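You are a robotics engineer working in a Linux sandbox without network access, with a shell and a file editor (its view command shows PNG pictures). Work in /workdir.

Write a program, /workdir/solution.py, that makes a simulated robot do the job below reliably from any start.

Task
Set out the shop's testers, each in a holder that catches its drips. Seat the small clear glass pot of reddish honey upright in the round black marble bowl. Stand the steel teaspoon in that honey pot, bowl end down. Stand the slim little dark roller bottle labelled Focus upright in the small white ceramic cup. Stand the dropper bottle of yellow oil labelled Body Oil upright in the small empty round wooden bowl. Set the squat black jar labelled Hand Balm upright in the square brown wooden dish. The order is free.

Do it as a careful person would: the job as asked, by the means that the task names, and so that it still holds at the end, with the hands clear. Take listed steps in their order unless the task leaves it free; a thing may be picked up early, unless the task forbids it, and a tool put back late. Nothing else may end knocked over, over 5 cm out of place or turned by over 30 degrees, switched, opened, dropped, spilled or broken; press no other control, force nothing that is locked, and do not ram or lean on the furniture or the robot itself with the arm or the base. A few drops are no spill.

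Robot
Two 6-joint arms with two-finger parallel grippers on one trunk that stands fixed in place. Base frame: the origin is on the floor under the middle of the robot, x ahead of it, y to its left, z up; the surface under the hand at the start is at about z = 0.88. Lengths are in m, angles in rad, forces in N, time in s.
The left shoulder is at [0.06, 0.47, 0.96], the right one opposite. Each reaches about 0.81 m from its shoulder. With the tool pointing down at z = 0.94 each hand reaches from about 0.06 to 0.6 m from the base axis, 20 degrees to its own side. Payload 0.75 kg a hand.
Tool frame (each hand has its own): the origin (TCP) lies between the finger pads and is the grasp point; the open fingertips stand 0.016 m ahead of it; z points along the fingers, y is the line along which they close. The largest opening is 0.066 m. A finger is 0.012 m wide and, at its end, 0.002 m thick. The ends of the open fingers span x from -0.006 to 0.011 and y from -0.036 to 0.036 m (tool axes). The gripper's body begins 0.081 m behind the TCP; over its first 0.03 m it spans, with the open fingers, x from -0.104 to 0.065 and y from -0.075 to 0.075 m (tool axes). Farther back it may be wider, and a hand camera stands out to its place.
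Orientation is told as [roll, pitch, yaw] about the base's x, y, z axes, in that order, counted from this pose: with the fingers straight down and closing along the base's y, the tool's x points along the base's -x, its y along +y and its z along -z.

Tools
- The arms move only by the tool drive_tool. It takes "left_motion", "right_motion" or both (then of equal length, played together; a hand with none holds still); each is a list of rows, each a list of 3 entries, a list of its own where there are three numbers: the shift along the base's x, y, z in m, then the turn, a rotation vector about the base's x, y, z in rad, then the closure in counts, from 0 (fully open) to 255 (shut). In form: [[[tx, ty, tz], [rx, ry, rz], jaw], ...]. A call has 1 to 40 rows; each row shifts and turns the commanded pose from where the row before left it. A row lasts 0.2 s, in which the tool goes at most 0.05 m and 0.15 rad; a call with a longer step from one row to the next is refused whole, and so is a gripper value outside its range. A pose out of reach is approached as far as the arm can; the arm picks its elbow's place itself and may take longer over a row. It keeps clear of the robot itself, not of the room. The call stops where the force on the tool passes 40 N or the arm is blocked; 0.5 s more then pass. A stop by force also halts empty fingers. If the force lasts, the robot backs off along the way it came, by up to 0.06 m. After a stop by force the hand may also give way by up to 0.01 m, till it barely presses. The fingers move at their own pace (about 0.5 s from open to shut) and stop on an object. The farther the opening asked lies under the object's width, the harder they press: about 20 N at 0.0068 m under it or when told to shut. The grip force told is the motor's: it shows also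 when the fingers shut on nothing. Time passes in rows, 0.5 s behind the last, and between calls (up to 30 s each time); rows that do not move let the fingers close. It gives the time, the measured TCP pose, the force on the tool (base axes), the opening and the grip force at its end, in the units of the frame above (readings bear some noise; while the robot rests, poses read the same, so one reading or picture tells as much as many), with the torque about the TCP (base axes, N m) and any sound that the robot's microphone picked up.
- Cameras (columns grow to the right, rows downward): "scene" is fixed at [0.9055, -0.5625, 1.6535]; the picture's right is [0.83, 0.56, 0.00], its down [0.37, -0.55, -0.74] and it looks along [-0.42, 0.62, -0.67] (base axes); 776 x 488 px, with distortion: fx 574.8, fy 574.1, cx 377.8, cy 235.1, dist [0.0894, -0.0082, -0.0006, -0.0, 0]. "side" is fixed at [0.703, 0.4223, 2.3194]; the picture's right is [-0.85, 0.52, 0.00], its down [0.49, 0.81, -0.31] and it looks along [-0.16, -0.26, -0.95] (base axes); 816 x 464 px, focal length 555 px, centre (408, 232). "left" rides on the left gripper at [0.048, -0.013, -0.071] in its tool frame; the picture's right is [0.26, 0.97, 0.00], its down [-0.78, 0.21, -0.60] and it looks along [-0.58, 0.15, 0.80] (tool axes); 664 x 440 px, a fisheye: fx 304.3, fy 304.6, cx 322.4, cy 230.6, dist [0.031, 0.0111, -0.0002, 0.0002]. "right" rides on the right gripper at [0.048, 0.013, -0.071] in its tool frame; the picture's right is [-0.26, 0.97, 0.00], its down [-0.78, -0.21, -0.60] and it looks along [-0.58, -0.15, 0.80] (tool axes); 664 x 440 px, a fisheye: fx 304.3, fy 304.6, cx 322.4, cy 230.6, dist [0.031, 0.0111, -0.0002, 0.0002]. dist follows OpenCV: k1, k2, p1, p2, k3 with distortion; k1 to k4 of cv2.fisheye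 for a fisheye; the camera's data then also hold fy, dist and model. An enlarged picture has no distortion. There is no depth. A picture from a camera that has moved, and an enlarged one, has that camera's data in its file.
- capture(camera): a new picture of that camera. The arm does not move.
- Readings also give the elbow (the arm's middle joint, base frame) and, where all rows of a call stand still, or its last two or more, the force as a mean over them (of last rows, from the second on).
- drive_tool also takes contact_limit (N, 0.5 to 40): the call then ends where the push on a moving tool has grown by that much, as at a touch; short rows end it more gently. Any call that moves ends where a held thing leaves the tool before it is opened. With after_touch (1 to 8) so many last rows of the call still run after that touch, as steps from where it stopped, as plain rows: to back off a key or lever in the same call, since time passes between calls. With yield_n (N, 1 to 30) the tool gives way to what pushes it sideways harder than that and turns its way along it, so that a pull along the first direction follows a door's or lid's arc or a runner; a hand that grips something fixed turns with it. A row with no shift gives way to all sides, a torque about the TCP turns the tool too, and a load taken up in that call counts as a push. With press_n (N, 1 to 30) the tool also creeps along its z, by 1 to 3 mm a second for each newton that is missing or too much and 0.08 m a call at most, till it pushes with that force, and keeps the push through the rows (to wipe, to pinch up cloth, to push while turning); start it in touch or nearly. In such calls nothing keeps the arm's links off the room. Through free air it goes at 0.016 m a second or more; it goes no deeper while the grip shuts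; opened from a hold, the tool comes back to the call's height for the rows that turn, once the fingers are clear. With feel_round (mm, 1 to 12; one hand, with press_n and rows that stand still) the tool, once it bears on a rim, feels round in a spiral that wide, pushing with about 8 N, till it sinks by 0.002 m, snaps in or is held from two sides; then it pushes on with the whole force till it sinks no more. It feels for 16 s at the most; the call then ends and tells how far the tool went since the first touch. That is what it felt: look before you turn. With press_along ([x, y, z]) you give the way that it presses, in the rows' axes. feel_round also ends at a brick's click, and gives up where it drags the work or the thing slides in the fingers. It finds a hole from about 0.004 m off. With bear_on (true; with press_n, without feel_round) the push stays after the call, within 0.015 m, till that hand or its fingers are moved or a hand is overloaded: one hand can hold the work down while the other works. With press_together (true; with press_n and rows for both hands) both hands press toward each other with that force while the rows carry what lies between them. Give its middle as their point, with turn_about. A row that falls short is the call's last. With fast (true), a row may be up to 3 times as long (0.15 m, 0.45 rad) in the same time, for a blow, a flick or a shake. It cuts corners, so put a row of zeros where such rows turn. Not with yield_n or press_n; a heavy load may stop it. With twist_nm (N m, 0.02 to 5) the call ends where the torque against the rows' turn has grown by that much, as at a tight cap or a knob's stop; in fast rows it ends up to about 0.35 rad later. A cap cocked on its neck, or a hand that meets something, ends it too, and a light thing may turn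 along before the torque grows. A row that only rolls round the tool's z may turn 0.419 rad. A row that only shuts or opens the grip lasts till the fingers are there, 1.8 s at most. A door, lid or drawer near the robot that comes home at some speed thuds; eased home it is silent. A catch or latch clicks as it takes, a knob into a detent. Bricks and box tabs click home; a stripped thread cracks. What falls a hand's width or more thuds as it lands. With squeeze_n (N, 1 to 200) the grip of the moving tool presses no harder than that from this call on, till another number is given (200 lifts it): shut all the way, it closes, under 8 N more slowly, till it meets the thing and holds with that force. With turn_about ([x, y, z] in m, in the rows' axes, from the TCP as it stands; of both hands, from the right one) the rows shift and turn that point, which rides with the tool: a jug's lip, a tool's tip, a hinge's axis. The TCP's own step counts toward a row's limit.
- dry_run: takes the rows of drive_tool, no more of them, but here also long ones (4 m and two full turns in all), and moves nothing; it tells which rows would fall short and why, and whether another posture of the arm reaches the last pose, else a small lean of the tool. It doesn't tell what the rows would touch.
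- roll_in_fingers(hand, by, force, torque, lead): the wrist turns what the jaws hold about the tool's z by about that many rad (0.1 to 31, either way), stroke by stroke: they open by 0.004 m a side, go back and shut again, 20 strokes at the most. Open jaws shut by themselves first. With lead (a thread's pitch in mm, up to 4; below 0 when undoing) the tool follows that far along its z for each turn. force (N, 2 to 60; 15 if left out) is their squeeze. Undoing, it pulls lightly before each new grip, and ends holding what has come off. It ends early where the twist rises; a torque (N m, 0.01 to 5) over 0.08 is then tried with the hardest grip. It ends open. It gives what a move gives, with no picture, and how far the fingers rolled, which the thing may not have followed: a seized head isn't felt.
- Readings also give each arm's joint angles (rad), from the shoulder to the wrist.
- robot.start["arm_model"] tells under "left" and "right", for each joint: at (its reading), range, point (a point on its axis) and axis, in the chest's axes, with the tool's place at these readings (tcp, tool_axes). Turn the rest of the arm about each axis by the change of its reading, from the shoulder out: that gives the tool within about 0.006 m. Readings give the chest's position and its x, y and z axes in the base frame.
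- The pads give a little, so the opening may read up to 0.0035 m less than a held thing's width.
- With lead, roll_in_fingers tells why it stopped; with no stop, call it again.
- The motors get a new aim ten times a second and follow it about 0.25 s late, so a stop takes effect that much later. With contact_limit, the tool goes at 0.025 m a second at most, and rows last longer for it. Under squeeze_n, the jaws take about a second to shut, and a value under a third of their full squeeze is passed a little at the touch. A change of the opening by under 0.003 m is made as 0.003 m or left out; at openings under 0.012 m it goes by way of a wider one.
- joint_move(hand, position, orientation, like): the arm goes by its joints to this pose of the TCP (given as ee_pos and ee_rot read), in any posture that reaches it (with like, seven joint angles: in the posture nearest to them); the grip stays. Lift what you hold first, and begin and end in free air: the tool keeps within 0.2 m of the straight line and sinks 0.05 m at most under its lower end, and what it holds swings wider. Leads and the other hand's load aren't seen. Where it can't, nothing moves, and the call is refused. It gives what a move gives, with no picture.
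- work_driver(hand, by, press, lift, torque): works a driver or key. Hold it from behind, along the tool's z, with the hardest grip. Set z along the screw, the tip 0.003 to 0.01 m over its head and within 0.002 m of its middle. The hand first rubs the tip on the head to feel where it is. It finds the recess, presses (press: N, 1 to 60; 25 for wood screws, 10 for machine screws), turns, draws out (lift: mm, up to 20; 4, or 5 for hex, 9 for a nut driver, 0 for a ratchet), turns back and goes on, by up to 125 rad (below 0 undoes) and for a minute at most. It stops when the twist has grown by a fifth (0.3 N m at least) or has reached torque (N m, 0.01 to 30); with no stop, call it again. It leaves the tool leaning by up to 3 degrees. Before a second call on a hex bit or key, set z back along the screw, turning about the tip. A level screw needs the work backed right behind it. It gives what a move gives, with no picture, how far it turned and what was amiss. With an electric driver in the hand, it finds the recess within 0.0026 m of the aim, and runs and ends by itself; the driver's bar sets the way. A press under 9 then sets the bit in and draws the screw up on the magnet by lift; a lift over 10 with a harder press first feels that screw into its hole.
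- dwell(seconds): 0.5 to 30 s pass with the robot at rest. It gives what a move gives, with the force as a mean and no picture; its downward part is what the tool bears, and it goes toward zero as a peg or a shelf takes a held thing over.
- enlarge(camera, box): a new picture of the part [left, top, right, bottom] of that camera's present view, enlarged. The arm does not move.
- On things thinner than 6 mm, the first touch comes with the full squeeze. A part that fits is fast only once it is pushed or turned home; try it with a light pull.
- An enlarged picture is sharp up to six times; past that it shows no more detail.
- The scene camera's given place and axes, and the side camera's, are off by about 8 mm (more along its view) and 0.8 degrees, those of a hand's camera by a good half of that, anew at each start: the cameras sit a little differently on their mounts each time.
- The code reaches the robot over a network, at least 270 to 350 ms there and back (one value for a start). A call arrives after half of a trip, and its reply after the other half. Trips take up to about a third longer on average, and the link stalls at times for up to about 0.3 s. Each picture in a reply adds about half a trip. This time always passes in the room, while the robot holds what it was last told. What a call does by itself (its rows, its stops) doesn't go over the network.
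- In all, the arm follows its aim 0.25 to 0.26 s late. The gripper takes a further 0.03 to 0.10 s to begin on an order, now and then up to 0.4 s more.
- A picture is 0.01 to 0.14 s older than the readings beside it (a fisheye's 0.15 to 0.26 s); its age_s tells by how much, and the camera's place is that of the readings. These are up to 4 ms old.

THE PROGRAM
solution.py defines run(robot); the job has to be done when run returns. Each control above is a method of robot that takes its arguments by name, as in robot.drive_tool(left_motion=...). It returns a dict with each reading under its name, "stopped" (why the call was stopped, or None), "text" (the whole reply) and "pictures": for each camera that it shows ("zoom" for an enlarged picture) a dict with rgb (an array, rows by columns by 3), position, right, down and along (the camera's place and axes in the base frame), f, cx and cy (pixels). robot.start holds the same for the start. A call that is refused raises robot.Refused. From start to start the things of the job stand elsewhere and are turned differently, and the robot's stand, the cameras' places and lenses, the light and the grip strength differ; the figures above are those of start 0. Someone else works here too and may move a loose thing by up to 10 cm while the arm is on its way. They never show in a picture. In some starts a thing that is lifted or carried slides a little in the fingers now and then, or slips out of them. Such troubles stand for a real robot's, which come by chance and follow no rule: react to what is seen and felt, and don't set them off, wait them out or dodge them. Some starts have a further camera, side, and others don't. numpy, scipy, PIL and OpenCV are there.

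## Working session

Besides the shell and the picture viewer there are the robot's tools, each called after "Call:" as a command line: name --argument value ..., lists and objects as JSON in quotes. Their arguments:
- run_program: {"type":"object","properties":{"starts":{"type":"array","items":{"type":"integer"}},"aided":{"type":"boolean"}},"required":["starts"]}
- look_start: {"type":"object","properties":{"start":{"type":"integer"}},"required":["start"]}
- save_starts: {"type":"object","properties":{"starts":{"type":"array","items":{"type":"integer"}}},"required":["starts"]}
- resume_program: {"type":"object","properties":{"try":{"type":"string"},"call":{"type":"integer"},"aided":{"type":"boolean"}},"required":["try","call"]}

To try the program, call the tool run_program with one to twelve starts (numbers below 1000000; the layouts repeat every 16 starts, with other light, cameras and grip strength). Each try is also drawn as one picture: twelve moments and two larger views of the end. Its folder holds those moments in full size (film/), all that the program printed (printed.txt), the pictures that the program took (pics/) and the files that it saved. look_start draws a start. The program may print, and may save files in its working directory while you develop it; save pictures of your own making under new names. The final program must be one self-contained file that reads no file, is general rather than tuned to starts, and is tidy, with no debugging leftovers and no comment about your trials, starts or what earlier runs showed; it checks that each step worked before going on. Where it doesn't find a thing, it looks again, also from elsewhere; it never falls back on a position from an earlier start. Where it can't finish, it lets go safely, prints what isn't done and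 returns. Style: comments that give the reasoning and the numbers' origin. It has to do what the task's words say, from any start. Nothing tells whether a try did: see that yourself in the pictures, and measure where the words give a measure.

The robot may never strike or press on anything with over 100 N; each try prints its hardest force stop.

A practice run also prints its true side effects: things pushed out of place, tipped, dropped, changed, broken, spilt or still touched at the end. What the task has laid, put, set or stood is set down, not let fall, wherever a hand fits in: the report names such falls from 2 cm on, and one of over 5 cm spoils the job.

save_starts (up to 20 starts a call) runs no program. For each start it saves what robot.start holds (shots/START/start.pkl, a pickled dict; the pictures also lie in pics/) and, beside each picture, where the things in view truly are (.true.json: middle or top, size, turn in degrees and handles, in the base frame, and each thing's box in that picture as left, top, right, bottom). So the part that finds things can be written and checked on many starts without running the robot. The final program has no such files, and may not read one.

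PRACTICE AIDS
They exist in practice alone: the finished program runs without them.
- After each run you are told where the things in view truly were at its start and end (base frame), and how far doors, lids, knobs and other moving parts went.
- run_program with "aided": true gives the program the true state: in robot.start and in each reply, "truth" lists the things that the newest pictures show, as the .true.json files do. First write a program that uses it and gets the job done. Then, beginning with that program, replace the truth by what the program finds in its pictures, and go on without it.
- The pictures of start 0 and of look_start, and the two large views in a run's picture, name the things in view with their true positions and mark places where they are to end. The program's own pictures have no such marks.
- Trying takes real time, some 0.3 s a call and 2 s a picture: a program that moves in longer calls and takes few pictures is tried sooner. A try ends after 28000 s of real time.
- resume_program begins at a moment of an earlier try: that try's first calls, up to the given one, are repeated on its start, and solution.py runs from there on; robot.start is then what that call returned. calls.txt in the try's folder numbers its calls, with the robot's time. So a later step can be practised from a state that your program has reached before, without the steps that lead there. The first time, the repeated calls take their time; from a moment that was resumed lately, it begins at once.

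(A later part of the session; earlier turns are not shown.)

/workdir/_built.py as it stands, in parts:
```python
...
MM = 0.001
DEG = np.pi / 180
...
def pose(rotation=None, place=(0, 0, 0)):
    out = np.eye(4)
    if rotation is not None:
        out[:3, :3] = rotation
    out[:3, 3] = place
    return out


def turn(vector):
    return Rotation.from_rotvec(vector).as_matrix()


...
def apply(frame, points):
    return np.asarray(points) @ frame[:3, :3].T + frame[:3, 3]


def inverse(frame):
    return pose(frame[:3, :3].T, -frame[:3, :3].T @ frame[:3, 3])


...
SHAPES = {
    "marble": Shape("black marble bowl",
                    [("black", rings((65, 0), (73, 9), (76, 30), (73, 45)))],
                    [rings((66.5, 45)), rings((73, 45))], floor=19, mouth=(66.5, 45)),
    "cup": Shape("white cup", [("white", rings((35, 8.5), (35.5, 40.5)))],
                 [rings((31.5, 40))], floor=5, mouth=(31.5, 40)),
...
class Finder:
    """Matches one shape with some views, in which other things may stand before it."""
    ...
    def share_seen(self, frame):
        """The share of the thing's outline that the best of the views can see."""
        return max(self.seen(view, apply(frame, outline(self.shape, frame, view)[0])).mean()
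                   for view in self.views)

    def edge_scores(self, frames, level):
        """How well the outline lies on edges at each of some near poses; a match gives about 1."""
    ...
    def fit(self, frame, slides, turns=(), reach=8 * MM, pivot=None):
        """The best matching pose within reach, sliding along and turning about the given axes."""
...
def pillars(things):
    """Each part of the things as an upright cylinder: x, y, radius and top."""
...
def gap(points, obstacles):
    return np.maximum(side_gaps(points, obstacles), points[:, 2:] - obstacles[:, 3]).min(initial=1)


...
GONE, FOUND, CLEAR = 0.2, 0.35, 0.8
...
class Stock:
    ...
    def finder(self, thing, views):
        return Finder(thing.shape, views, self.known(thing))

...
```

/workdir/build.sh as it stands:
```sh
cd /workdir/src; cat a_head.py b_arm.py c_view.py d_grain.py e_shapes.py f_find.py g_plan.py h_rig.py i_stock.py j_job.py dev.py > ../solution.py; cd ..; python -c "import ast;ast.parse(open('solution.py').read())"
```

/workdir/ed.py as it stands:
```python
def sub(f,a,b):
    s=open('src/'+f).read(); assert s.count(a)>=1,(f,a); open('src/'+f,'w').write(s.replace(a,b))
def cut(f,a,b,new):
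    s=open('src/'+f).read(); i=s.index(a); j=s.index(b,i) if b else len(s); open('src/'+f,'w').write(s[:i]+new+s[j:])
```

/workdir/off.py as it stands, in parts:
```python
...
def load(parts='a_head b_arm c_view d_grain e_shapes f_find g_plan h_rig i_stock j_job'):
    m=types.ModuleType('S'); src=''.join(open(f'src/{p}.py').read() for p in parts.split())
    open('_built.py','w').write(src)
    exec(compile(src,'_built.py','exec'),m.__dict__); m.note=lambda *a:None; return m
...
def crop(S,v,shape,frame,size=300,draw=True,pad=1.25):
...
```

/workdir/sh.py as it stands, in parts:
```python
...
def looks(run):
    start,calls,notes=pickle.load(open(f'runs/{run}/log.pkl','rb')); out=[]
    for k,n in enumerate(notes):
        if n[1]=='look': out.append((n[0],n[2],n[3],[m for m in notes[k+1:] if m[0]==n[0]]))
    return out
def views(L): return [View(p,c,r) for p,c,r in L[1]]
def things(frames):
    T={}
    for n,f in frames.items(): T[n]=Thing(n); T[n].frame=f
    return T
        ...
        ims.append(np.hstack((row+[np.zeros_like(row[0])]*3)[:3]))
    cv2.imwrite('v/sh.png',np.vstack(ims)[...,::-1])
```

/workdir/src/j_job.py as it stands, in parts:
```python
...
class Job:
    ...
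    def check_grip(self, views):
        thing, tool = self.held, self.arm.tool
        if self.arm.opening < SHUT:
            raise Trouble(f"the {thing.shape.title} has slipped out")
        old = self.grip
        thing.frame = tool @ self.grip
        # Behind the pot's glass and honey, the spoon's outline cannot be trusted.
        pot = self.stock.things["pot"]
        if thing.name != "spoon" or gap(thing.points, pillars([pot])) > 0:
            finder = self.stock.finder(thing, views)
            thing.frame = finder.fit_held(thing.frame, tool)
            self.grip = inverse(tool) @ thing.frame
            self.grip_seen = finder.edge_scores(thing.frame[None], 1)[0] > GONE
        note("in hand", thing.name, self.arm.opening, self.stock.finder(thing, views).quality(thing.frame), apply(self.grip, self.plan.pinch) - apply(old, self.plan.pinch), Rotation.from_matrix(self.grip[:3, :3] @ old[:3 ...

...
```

```bash
cd /workdir && cat sh.py; cat > t34.py <<'E'
from sh import *
# run call... : crops of held pose
run=sys.argv[1]; LL=looks(run); ims=[]
for c in map(int,sys.argv[2:]):
    L=[L for L in LL if L[0]==c][0]; V=views(L); T=things(L[2]); f=T['spoon'].frame
    F=Finder(SHAPES['spoon'],V,[t for k,t in T.items() if k!='spoon'])
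    print(c,F.edge_scores(f[None],1).round(2),[(round(float(Finder(F.shape,[v],F.others).share_seen(f)),2),round(float(Finder(F.shape,[v],F.others).edge_scores(f[None],1)[0]),2)) for v in V])
    row=[crop(S,v,SHAPES['spoon'],f,size=250,pad=1.3,draw=k) for v in V for k in (0,1)]
    ims.append(np.hstack((row+[np.zeros_like(row[0])]*6)[:6]))
cv2.imwrite('v/sh.png',np.vstack(ims)[...,::-1])
E
python t34.py 010_start20 375 381 385 490 497
```

```text
from off import *
S=load(); globals().update({k:v for k,v in S.__dict__.items() if k[0]!='_'})
def looks(run):
    start,calls,notes=pickle.load(open(f'runs/{run}/log.pkl','rb')); out=[]
    for k,n in enumerate(notes):
        if n[1]=='look': out.append((n[0],n[2],n[3],[m for m in notes[k+1:] if m[0]==n[0]]))
    return out
def views(L): return [View(p,c,r) for p,c,r in L[1]]
def things(frames):
    T={}
    for n,f in frames.items(): T[n]=Thing(n); T[n].frame=f
    return T
if __name__=='__main__':
    # run name call...
    LL=looks(sys.argv[1]); name=sys.argv[2]; ims=[]
    for c in sys.argv[3:]:
        L=min(LL,key=lambda L:abs(L[0]-int(c))); f=L[2][name]
        for m in L[3]:
            if m[1]=='in hand' and m[2]==name: f=m[7]
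        row=[crop(S,v,SHAPES[name],f,size=300) for v in views(L)]
        ims.append(np.hstack((row+[np.zeros_like(row[0])]*3)[:3]))
    cv2.imwrite('v/sh.png',np.vstack(ims)[...,::-1])
375 [0.27] [(0.54, 0.19), (0.8, 0.23), (0.36, 0.25)]
381 [0.2] [(0.48, 0.1), (0.8, 0.16), (0.36, 0.26)]
385 [0.39] [(0.48, 0.27), (0.78, 0.37), (0.31, 0.28)]
490 [0.41] [(0.52, 0.44), (0.85, 0.45), (0.34, -0.03)]
497 [0.25] [(0.5, 0.41), (0.91, 0.22), (0.49, -0.03)]
```

View /workdir/v/sh.png

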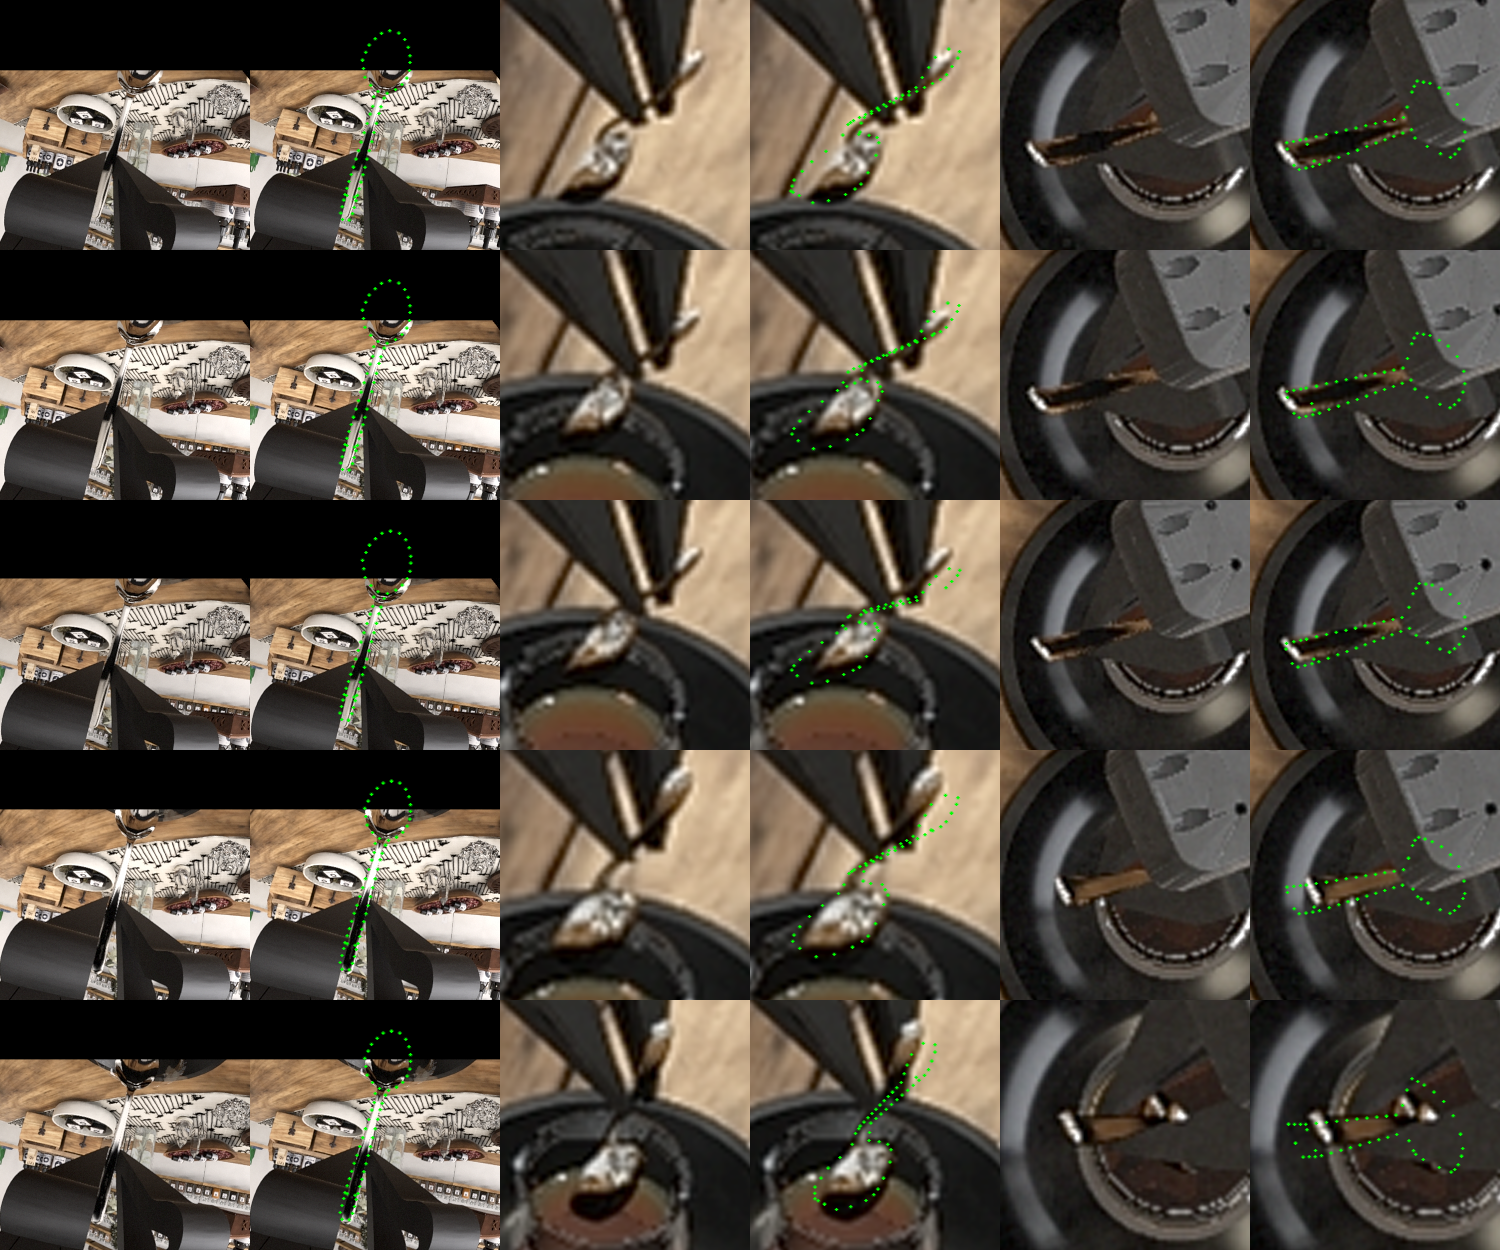

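```bash
cd /workdir && ls runs; cat > t35.py <<'E'
from sh import *
import glob,os
for run in sys.argv[1:]:
    start,calls,notes=pickle.load(open(f'runs/{run}/log.pkl','rb'))
    LL=looks(run); out=[]
    for k,n in enumerate(notes):
        if n[1]=='in hand' and n[2]=='spoon':
            L=[L for L in LL if L[0]==n[0]][0]; V=views(L); T=things(L[2]); f=n[7]
            if gap(apply(f,SHAPES['spoon'].points),pillars([T['pot']]))<=0: continue
            F=Finder(SHAPES['spoon'],V,[t for k,t in T.items() if k!='spoon'])
            g=F.fit(f,[f[:3,1]],[f[:3,2]],2*MM,np.array([-.018,0,.0065]))
            # decoys: swung 25 deg either way, slid 20mm
            dec=[]
            for a in (-25,25):
                p=apply(f,[-.018,0,.0065]); R=turn(f[:3,1]*a*DEG); d=pose(R,p-R@p)@f
                d2=F.fit(d,[f[:3,1]],[d[:3,2]],2*MM,np.array([-.018,0,.0065]))
                dec.append((F.edge_scores(d[None],1)[0],F.edge_scores(d[None],0)[0],F.edge_scores(d2[None],1)[0]))
            dec=np.max(dec,0)
            dl=inverse(f)@g
            out.append('%d: %2.0f %2.0f %2.0f (%.1fmm %.1fd) | %2.0f %2.0f %2.0f'%(n[0],*(100*x for x in (F.edge_scores(f[None],1)[0],F.edge_scores(f[None],0)[0],F.edge_scores(g[None],1)[0])),(apply(dl,[-.018,0,.0065])[1])*1000,np.degrees(np.arctan2(dl[1,0],dl[0,0])),*(100*dec)))
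    print(run); print('   '+'\n   '.join(out))
E
python t35.py 010_start18 010_start19 010_start20 010_start21 010_start22 010_start23 008_start16 008_start11
```

```text
002_start0
003_start0
003_start1
004_start1
004_start10
004_start13
004_start3
004_start4
004_start6
005_start0
005_start2
006_start1
006_start3
006_start4
006_start5
006_start6
006_start7
007_start8
007_start9
008_start11
008_start12
008_start14
008_start15
008_start16
008_start17
009_start100
009_start101
009_start102
010_start18
010_start19
010_start20
010_start21
010_start22
010_start23
010_start18
   371: 81 80 84 (0.0mm 0.3d) | 18 24 25
   378: 44 47 55 (0.8mm 2.1d) | 12 13 19
   384: 36 35 43 (-1.1mm 0.9d) | 17 18 24
010_start19
   377: 74 82 72 (0.0mm 0.3d) | 16 20 23
   384: 68 57 77 (-0.3mm 0.4d) | 19 23 29
   390: 70 54 74 (0.0mm -0.5d) |  7 13 18
010_start20
   368: 65 72 77 (1.4mm -3.4d) | 23 22 42
   375: 27 16 37 (-0.5mm -1.4d) | 15 16 24
   381: 20 17 27 (1.6mm 0.1d) | 21 15 25
   392: 54 68 64 (1.1mm -3.0d) | 27 33 41
   398: 59 72 85 (1.4mm -3.0d) | 27 27 35
   408: 67 74 78 (0.8mm -2.3d) | 30 37 46
   477: 98 102 98 (0.0mm -0.0d) | 19 26 40
   484: 38 33 43 (1.1mm -0.5d) | 11  4 13
   490: 41 37 46 (0.6mm 0.1d) |  8  9 15
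010_start21
   375: 77 91 79 (0.2mm 0.1d) | 20 22 29
   382: 51 46 62 (0.8mm 0.2d) |  9  4 12
   388: 60 52 61 (0.3mm -0.0d) | 17 10 24
010_start22
   370: 90 95 88 (0.8mm -0.6d) | 22 27 33
   377: 61 60 62 (0.3mm -0.2d) |  8  9 22
   383: 50 47 54 (0.3mm -0.2d) |  4  6 14
010_start23
   379: 95 92 95 (-0.0mm 0.0d) | 17 24 36
   386: 36 29 40 (-1.2mm 1.0d) |  5  6 14
   392: 33 34 38 (-1.7mm 0.4d) | 14 16 18
008_start16
   568: 50 55 51 (-0.4mm 0.3d) |  8  8 28
   572: 54 59 54 (0.9mm -0.6d) | 11 11 25
   579: 55 66 59 (0.3mm -0.2d) | 14 23 25
   650: 60 66 60 (-0.0mm -0.2d) | 17 20 29
   657:  9  7  9 (-0.0mm 0.0d) | 16 17 17
   663:  8  5  8 (-0.0mm 0.0d) |  9  7 13
008_start11
   370: 84 82 83 (0.8mm -1.4d) | 16 13 27
   377: 63 54 63 (-0.3mm 0.4d) | 10 13 15
```

```bash
cd /workdir && python t34.py 008_start16 650 657 663; cat src/g_plan.py
```

```text
650 [0.6] [(0.67, 0.36), (0.29, 0.79), (0.07, 0.0)]
657 [0.09] [(0.72, 0.24), (0.82, 0.0), (0.88, -0.01)]
663 [0.08] [(0.7, 0.25), (0.77, -0.14), (0.89, 0.11)]
# ---------------------------------------------------------------------------------------------
# Planning
# ---------------------------------------------------------------------------------------------

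class Errand:
    """Where a tester goes and how it is held (mm, in the thing's own axes)."""

    def __init__(self, holder, pinches, width, opening, foot=(0, 0, 0), up=(0, 0, 1)):
        self.holder = holder
        self.pinches = np.array(pinches) * MM  # the first is the best; the others serve at need
        self.width = width * MM
        self.opening = opening * MM           # of the jaws, to take it and to let it go
        self.foot = np.array(foot) * MM
        self.up = np.array(up)

    def upright(self, thing):
        return thing.frame[2, :3] @ self.up > np.cos(15 * DEG)


# Bottles are held by the body, above their centre of mass and so high that the fingertips stay
# about level with the holder's rim.  The jaws open so little that they cannot wedge in the
# holder.  The spoon's grip leaves 89 mm of it to reach down the 61 mm deep pot.
ERRANDS = {
    "pot": Errand("marble", [38 * Z], 60, 66),
    "jar": Errand("dish", [19 * Z], 46, 58),
    "roller": Errand("cup", [35 * Z, 42 * Z, 25 * Z, 56 * Z, 14 * Z], 20, 36),
    "dropper": Errand("wooden", [40 * Z, 51 * Z, 28 * Z, 16 * Z], 41, 60),
    "spoon": Errand("pot", [(-18, 0, 6.5), (-6, 0, 8.7), (-27, 0, 5.5)], 7, 28,
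                    foot=(71, 0, 9), up=-X),
}
Plan = namedtuple("Plan", "target laid pinch opening")    # laid: set down lying, not standing
LEAST_GAP = 4 * MM                        # between hand and things: four times the usual error
MOVING_GAP = 14 * MM                      # the soft joints stray by half of this on the move
SLIDE = 21 * MM                           # a held thing may suddenly hang lower by 15 to 20 mm
LEAST_SLACK = 3 * DEG
ROOMY = 12                                # a plan that costs less has nothing marginal in it
SPOON_LEANS = np.array([10, 17, 24]) * DEG            # short of resting on the pot's lip


def filled(corners, cell=8 * MM):
    """Points on all lines between a convex piece's corners, one to a cell."""
    shares = np.linspace(0, 1, 17)[:, None, None, None]
    points = np.vstack([corners, (corners + shares * (corners[:, None] - corners)).reshape(-1, 3)])
    return points[np.unique(np.round(points / cell), axis=0, return_index=True)[1]]


def pillars(things):
    """Each part of the things as an upright cylinder: x, y, radius and top."""
    rows = []
    for thing in things:
        for points in [points for _, points in thing.shape.parts] + thing.shape.rims:
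            points = apply(thing.frame, points)
            middle = (points[:, :2].min(0) + points[:, :2].max(0)) / 2
            rows.append([*middle, np.linalg.norm(points[:, :2] - middle, axis=1).max(),
                         points[:, 2].max()])
    return np.reshape(rows, (-1, 4))


def side_gaps(points, obstacles):
    return np.hypot(points[:, :1] - obstacles[:, 0], points[:, 1:2] - obstacles[:, 1]) - obstacles[:, 2]


def gap(points, obstacles):
    return np.maximum(side_gaps(points, obstacles), points[:, 2:] - obstacles[:, 3]).min(initial=1)


def route(arm, start, goal, things, margin, hand, load=np.empty((0, 3))):
    """Aims from over the start to over the goal that keep hand and load (tool frame) clear.

    High up the arm reaches less far, so a way that is out of reach is bowed toward the shoulder.
    Returns by how much the best way falls short, 0 if the arm can follow it, and that way.
    """
    obstacles, ways = pillars(things), []
    enough = min(LEAST_SLACK / 2, arm.slack(start) - DEG)
    for bow in (0, 0.04, 0.08, 0.14):
        way = np.linspace(start, goal, 21)
        way[:, :2] += (bow * np.sin(np.linspace(0, np.pi, len(way)))[:, None]
                       * unit(arm.shoulder[:2] - way[:, :2]))
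        heights = []
        for aim in way:
            tool = tool_pose(at_height(aim, 0))
            points = np.vstack([apply(tool, hand), apply(tool, load) - SLIDE * Z])
            tops = np.where(side_gaps(points, obstacles) < margin, obstacles[:, 3], TABLE_Z)
            heights.append((tops.max(1, initial=TABLE_Z) - points[:, 2]).max() + margin)
        # It rises a step early, sinks a step late and does not dip in between.
        heights = maximum_filter1d(np.maximum(heights, way[:, 2]), 3)
        way[:, 2] = np.minimum(np.maximum.accumulate(heights),
                               np.maximum.accumulate(heights[::-1])[::-1])
        ways.append((sum(max(enough - arm.slack(aim), 0) for aim in way), way))
        if ways[-1][0] == 0:
            break
    return min(ways, key=first)


class Planner:
    """Chooses arm, yaw and tilt for one plan; costs are infinite for what cannot be done."""

    def __init__(self, thing, things, plan):
        self.thing = thing
        self.plan = plan
        self.errand = ERRANDS[thing.name]
        self.holder = things[self.errand.holder]
        self.others = [t for t in things.values() if t is not thing and t.frame is not None]
        parts = [filled(part) for part in hand_parts(plan.opening)]
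        self.fingers, self.body = np.vstack(parts[:2]), np.vstack(parts[2:])
        self.hand = np.vstack(parts)
        self.outer = filled(thing.shape.points[::3])
        self.around = pillars(self.others)
        self.beside_holder = pillars(t for t in self.others if t is not self.holder)

    def cost(self, arm, aim, rise, in_holder, load=np.empty((0, 3))):
        """Cost of working at an aim and of going straight up and down over it by `rise`."""
        slack = min(arm.slack(aim), arm.slack(raised(aim, rise)))
        if slack < LEAST_SLACK:
            return np.inf
        fingers, body, load = (apply(tool_pose(aim), p) for p in (self.fingers, self.body, load))
        room = min(gap(body, self.around), body[:, 2].min() - TABLE_Z,
                   gap(fingers, self.beside_holder) if in_holder
                   else gap(np.vstack([fingers, load]), self.around))
        radius, height = self.holder.shape.mouth
        x, y, z = apply(inverse(self.holder.frame), fingers).T
        least = min(room, np.maximum(radius - np.hypot(x, y), z - height).min() if in_holder else 1)
        if least < 0:
            return np.inf
        # Facing straight out from the shoulder, the waist stands still and the jaws keep their line.
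        askew = abs(np.sin(aim[3] - arm.bearing(aim))) + abs(aim[3] - arm.bearing(aim)) / 4
        reach = np.linalg.norm(aim[:2] - arm.shoulder[:2])
        return (4 * ramp(room, 25 * MM, LEAST_GAP)**2 + 12 * ramp(least, LEAST_GAP, 0)
                + 3 * ramp(slack, 15 * DEG, LEAST_SLACK)**2 + askew + 3 * reach)

    def pinch_place(self):
        return apply(self.thing.frame, self.plan.pinch)

    def picks(self, arm, tilt):
        """Aims that take the thing: from any side if it stands, else across its length."""
        place, up = self.pinch_place(), self.thing.frame[:3, :3] @ self.errand.up
        if self.errand.upright(self.thing):
            offsets = np.arange(-90, 91, 10) * DEG
        else:
            offsets = wrap(np.arctan2(up[1], up[0]) + np.array([0, np.pi]) - arm.bearing(place))
        return [np.r_[place, arm.bearing(place) + offset, tilt] for offset in offsets]

    def picking_cost(self, arm, aim):
        return self.cost(arm, aim, self.thing.top + 40 * MM - aim[2], self.thing.seated)

    def set_down_aim(self, grip, yaw, lean):
        """The aim at which a thing, held at the pose `grip` in the tool, rests on the target."""
        up = grip[:3, :3] @ self.errand.up
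        tilt = np.arctan2(-up[0], -up[2])
        lean = np.copysign(lean, tilt)
        aim = np.array([0, 0, 0, yaw, tilt - lean])
        frame = tool_pose(aim) @ grip
        if self.plan.laid:
            foot = at_height(apply(frame, self.thing.shape.middle), apply(frame, self.outer)[:, 2].min())
        else:
            # A leaning thing has its middle, not its foot, over the floor's middle.
            foot = apply(frame, self.errand.foot) + 30 * MM * np.tan(lean) * turn_z(yaw)[:, 0]
        aim[:3] = self.plan.target.floor_middle - foot
        return aim

    def set_down_cost(self, arm, grip, yaw, lean):
        aim, load = self.set_down_aim(grip, yaw, lean), apply(grip, self.outer)
        depth = self.plan.target.shape.height - self.plan.target.shape.floor
        rise = max(depth + SLIDE, apply(tool_pose(aim), load)[:, 2].max() - aim[2]) + MOVING_GAP
        # A lying bottle is best taken again with its head toward the shoulder.
        head = (tool_pose(aim) @ grip)[:3, :3] @ self.errand.up @ turn_z(arm.bearing(aim))[:, 0]
        return (self.cost(arm, aim, rise, self.plan.target is self.holder, load)
                + 3 * self.plan.laid * (1 + head))

    def set_down(self, arm, grip):
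        """Cost, yaw and lean of the best way to put down a thing held at `grip`."""
        yaws = arm.bearing(self.plan.target.floor_middle) + np.arange(-165, 166, 15) * DEG
        leans = SPOON_LEANS if self.plan.target.name == "pot" else [90 * DEG * self.plan.laid]
        return min((self.set_down_cost(arm, grip, yaw, lean), yaw, lean)
                   for yaw in yaws for lean in leans)

    def carrying_route(self, arm, start, goal, grip):
        return route(arm, start, goal, self.others, MOVING_GAP, self.hand, apply(grip, self.outer))

    def carrying_cost(self, arm, start, grip):
        cost, yaw, lean = self.set_down(arm, grip)
        if cost == np.inf:
            return cost
        shortfall, way = self.carrying_route(arm, start, self.set_down_aim(grip, yaw, lean), grip)
        # A low way is the safer one.
        return np.inf if shortfall else cost + 15 * (way[:, 2].max() - start[2])

    def whole_cost(self, arm, aim):
        cost = self.picking_cost(arm, aim)
        if cost == np.inf:
            return cost
        return cost + self.carrying_cost(arm, aim, inverse(tool_pose(aim)) @ self.thing.frame)

    def best(self, arms):
        """Cost, arm and picking aim of the best way to carry out the plan."""
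        options = []
        standing = self.errand.upright(self.thing)
        for arm in arms:
            for tilt in np.arange(10, 56, 5) * DEG if standing else np.arange(-45, 51, 5) * DEG:
                for aim in sorted(self.picks(arm, tilt), key=partial(self.picking_cost, arm))[:2]:
                    # At 30 degrees the hand hides least of a standing thing.
                    options.append((self.whole_cost(arm, aim) + 2 * standing * abs(tilt - 30 * DEG),
                                    arm, aim))
        return min(options, key=first)


def free_spots(thing, things):
    """Targets on the table, each with whether the thing is laid there; standing comes first.

    They lie among the things of the job, where the table is sure to be free of other wares.
    """
    others = [t for t in things.values() if t is not thing and t.frame is not None]
    middles = np.array([t.frame[:2, 3] for t in [thing, *others]])
    here = np.r_[apply(thing.frame, thing.shape.middle)[:2], TABLE_Z]
    spots = here + grid(*[np.arange(-6, 7) * 35 * MM] * 2, [0])
    room = side_gaps(spots, pillars(others)).min(1) - ERRANDS[thing.name].width / 2
    among = np.all((spots[:, :2] > middles.min(0) - MM) & (spots[:, :2] < middles.max(0) + MM), 1)
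    good = among & (room > 25 * MM) & (spots[:, 0] > WORK_AREA[0] + 50 * MM)
    nearest = sorted(spots[good], key=lambda spot: np.linalg.norm(spot - here))
    return [(Thing("spot", pose(place=spot)), laid)
            for laid in ([True] if thing.name == "spoon" else [False, True]) for spot in nearest[:6]]


def best_plan(thing, things, arms):
    """Cost, arm, picking aim and plan.

    A fallen thing may need another grip than the usual, or a stop on the table to be taken anew.
    """
    errand, best = ERRANDS[thing.name], (np.inf, None, None, None)
    for target, laid in [(things[errand.holder], False), *free_spots(thing, things)]:
        for opening in sorted({errand.opening, min(errand.opening, errand.width + 8 * MM)})[::-1]:
            for rank, pinch in enumerate(errand.pinches):
                plan = Plan(target, laid, pinch, opening)
                cost, arm, aim = Planner(thing, things, plan).best(arms)
                cost += rank + (opening < errand.opening) + 4 * (target.shape is SPOT) + 6 * laid
                best = min(best, (cost, arm, aim, plan), key=first)
                if best[0] < ROOMY:
                    return best
        if best[0] < np.inf and (target.shape is SPOT or errand.upright(thing)):
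            break
    return best
```

View /workdir/v/sh.png

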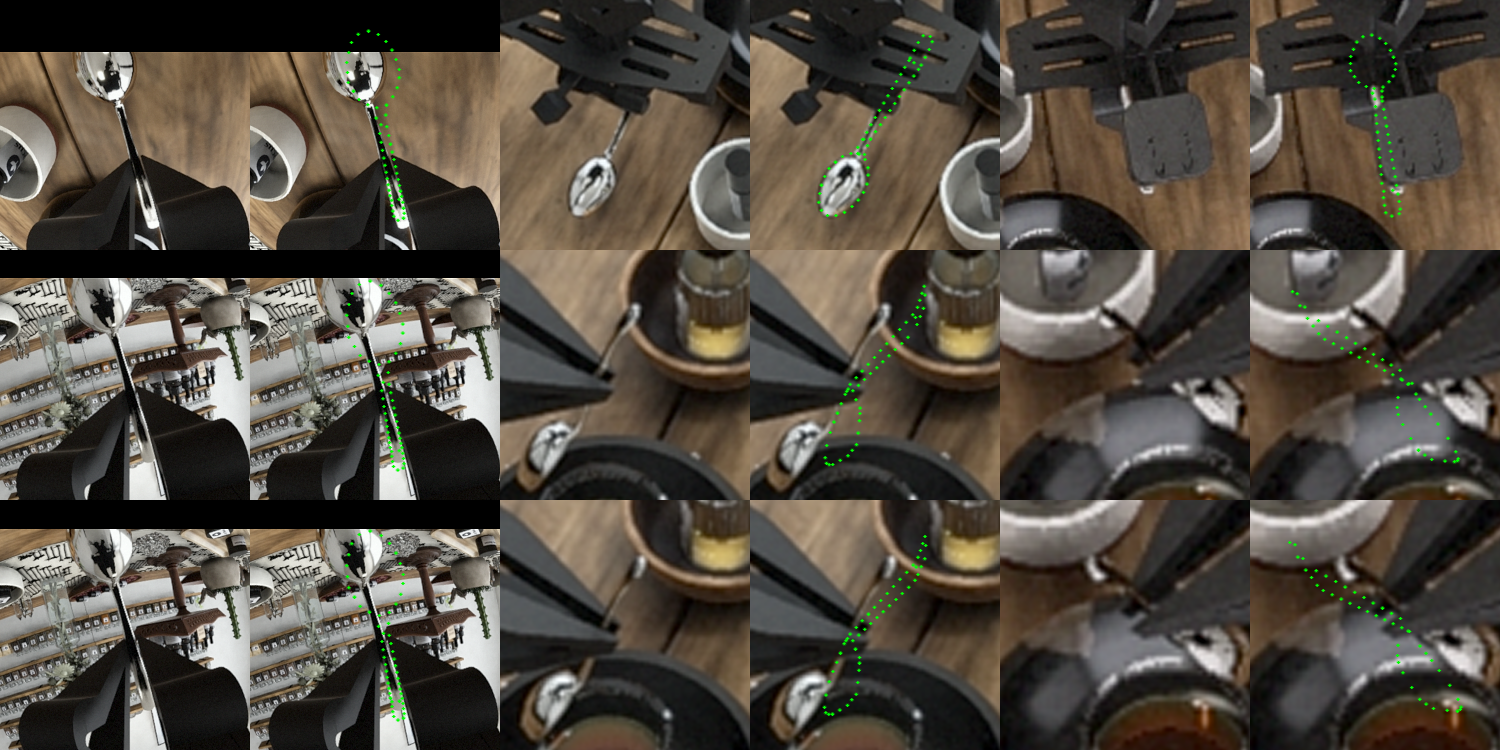

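```bash
cd /workdir && cat > t35.py <<'E'
from sh import *
import glob,os,time
P=np.array([-.018,0,.0065])
def ref(F,f):
    g=F.fit(f,[X,Y,Z],[],2*MM,P)
    return g
for run in sys.argv[1:]:
    start,calls,notes=pickle.load(open(f'runs/{run}/log.pkl','rb'))
    LL=looks(run); out=[]
    for k,n in enumerate(notes):
        if n[1]=='in hand' and n[2]=='spoon':
            L=[L for L in LL if L[0]==n[0]][0]; V=views(L); T=things(L[2]); f=n[7]
            if gap(apply(f,SHAPES['spoon'].points),pillars([T['pot']]))<=0: continue
            F=Finder(SHAPES['spoon'],V,[t for k,t in T.items() if k!='spoon'])
            g=ref(F,f); h=ref(F,F.fit(g,[],[X,Y,Z],2*MM,P))
            dec=[]
            for a in (-25,25):
                p=apply(f,P); R=turn(f[:3,1]*a*DEG); d=pose(R,p-R@p)@f
                dec.append((F.edge_scores(d[None],1)[0],F.edge_scores(ref(F,d)[None],1)[0]))
            dec=np.max(dec,0)
            dl=inverse(f)@h
            out.append('%d: %2.0f %2.0f %2.0f  %s %s| %2.0f %2.0f'%(n[0],*(100*F.edge_scores(x[None],1)[0] for x in (f,g,h)),((apply(h,P)-apply(f,P))*1000).round(1),np.degrees(Rotation.from_matrix(dl[:3,:3]).as_rotvec()).round(1),*(100*dec)))
    print(run); print('   '+'\n   '.join(out))
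E
python t35.py 010_start18 010_start20 010_start21 010_start23 008_start16
```

```text
010_start18
   371: 81 85 91  [ 0.  -0.3 -0.1] [ 1.3 -1.2 -0. ]| 18 28
   378: 44 47 53  [-0.8  0.8 -1.6] [ 4.2 -0.   1. ]| 12 19
   384: 36 40 45  [1.1 1.7 2.4] [-1.  -1.   2.1]| 17 26
010_start20
   368: 65 66 75  [0.  0.3 0.3] [-3.5  0.3 -1.8]| 23 40
   375: 27 34 38  [ 0.3 -1.5 -3.8] [-1.3 -1.1 -0.9]| 15 23
   381: 20 29 39  [ 0.3 -1.7 -5.1] [-4.2 -2.  -1.1]| 21 23
   392: 54 59 77  [-4.1  3.1 -0.7] [-3.4 -1.1 -1.6]| 27 37
   398: 59 70 72  [-1.3 -1.5 -5. ] [-2.  -1.2 -0.3]| 27 45
   408: 67 69 88  [ 0.5 -1.1 -1.8] [-4.2  1.  -1.3]| 30 45
   477: 98 95 97  [0.  0.  0.6] [-0.3  0.4  0. ]| 19 38
   484: 38 41 44  [-1.8  0.3 -4.2] [ 0.1 -0.7 -0. ]| 11 21
   490: 41 48 48  [ 0.  -0.8  0. ] [0. 0. 0.]|  8 23
010_start21
   375: 77 83 85  [-0.5 -0.5  0.8] [ 2.2 -0.  -0. ]| 20 38
   382: 51 67 71  [-0.8 -0.4 -1.2] [ 0.5  0.1 -0.2]|  9 21
   388: 60 64 63  [ 0.  -0.9  1.4] [-0.5 -0.   0.2]| 17 24
010_start23
   379: 95 95 95  [0. 0. 0.] [0. 0. 0.]| 17 33
   386: 36 38 39  [0.6 0.7 2.4] [0.4 0.  0.2]|  5 15
   392: 33 40 41  [-0.5  1.8  3.7] [-0.9 -0.2  0. ]| 14 21
008_start16
   568: 50 50 50  [0. 0. 0.] [-0.8 -0.1 -0.1]|  8 31
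   572: 54 54 54  [-0.3 -0.9  0.6] [ 0.2 -0.2  0. ]| 11 29
   579: 55 58 58  [0.5 0.  0.9] [ 1.4  0.4 -0. ]| 14 24
   650: 60 60 63  [ 0.  -0.3  0. ] [ 2.2  0.1 -0.1]| 17 27
   657:  9  9 11  [0. 0. 0.] [-2.6 -1.2 -0.2]| 16 26
   663:  8  8 17  [-9.2  3.6 -2.9] [-3.6  0.7 -0.5]|  9 16
```

```bash
cd /workdir && python - <<'E'
from ed import *
sub('j_job.py','''            self.grip_seen = finder.edge_scores(thing.frame[None], 1)[0] > GONE
''','''            # Mirror steel before a busy ground gives as little as 0.2; a wrong pose gives about 0.1.
            self.grip_seen = finder.edge_scores(thing.frame[None], 1)[0] > 0.14
''')
E
sh build.sh
```

```text
(no output)
```

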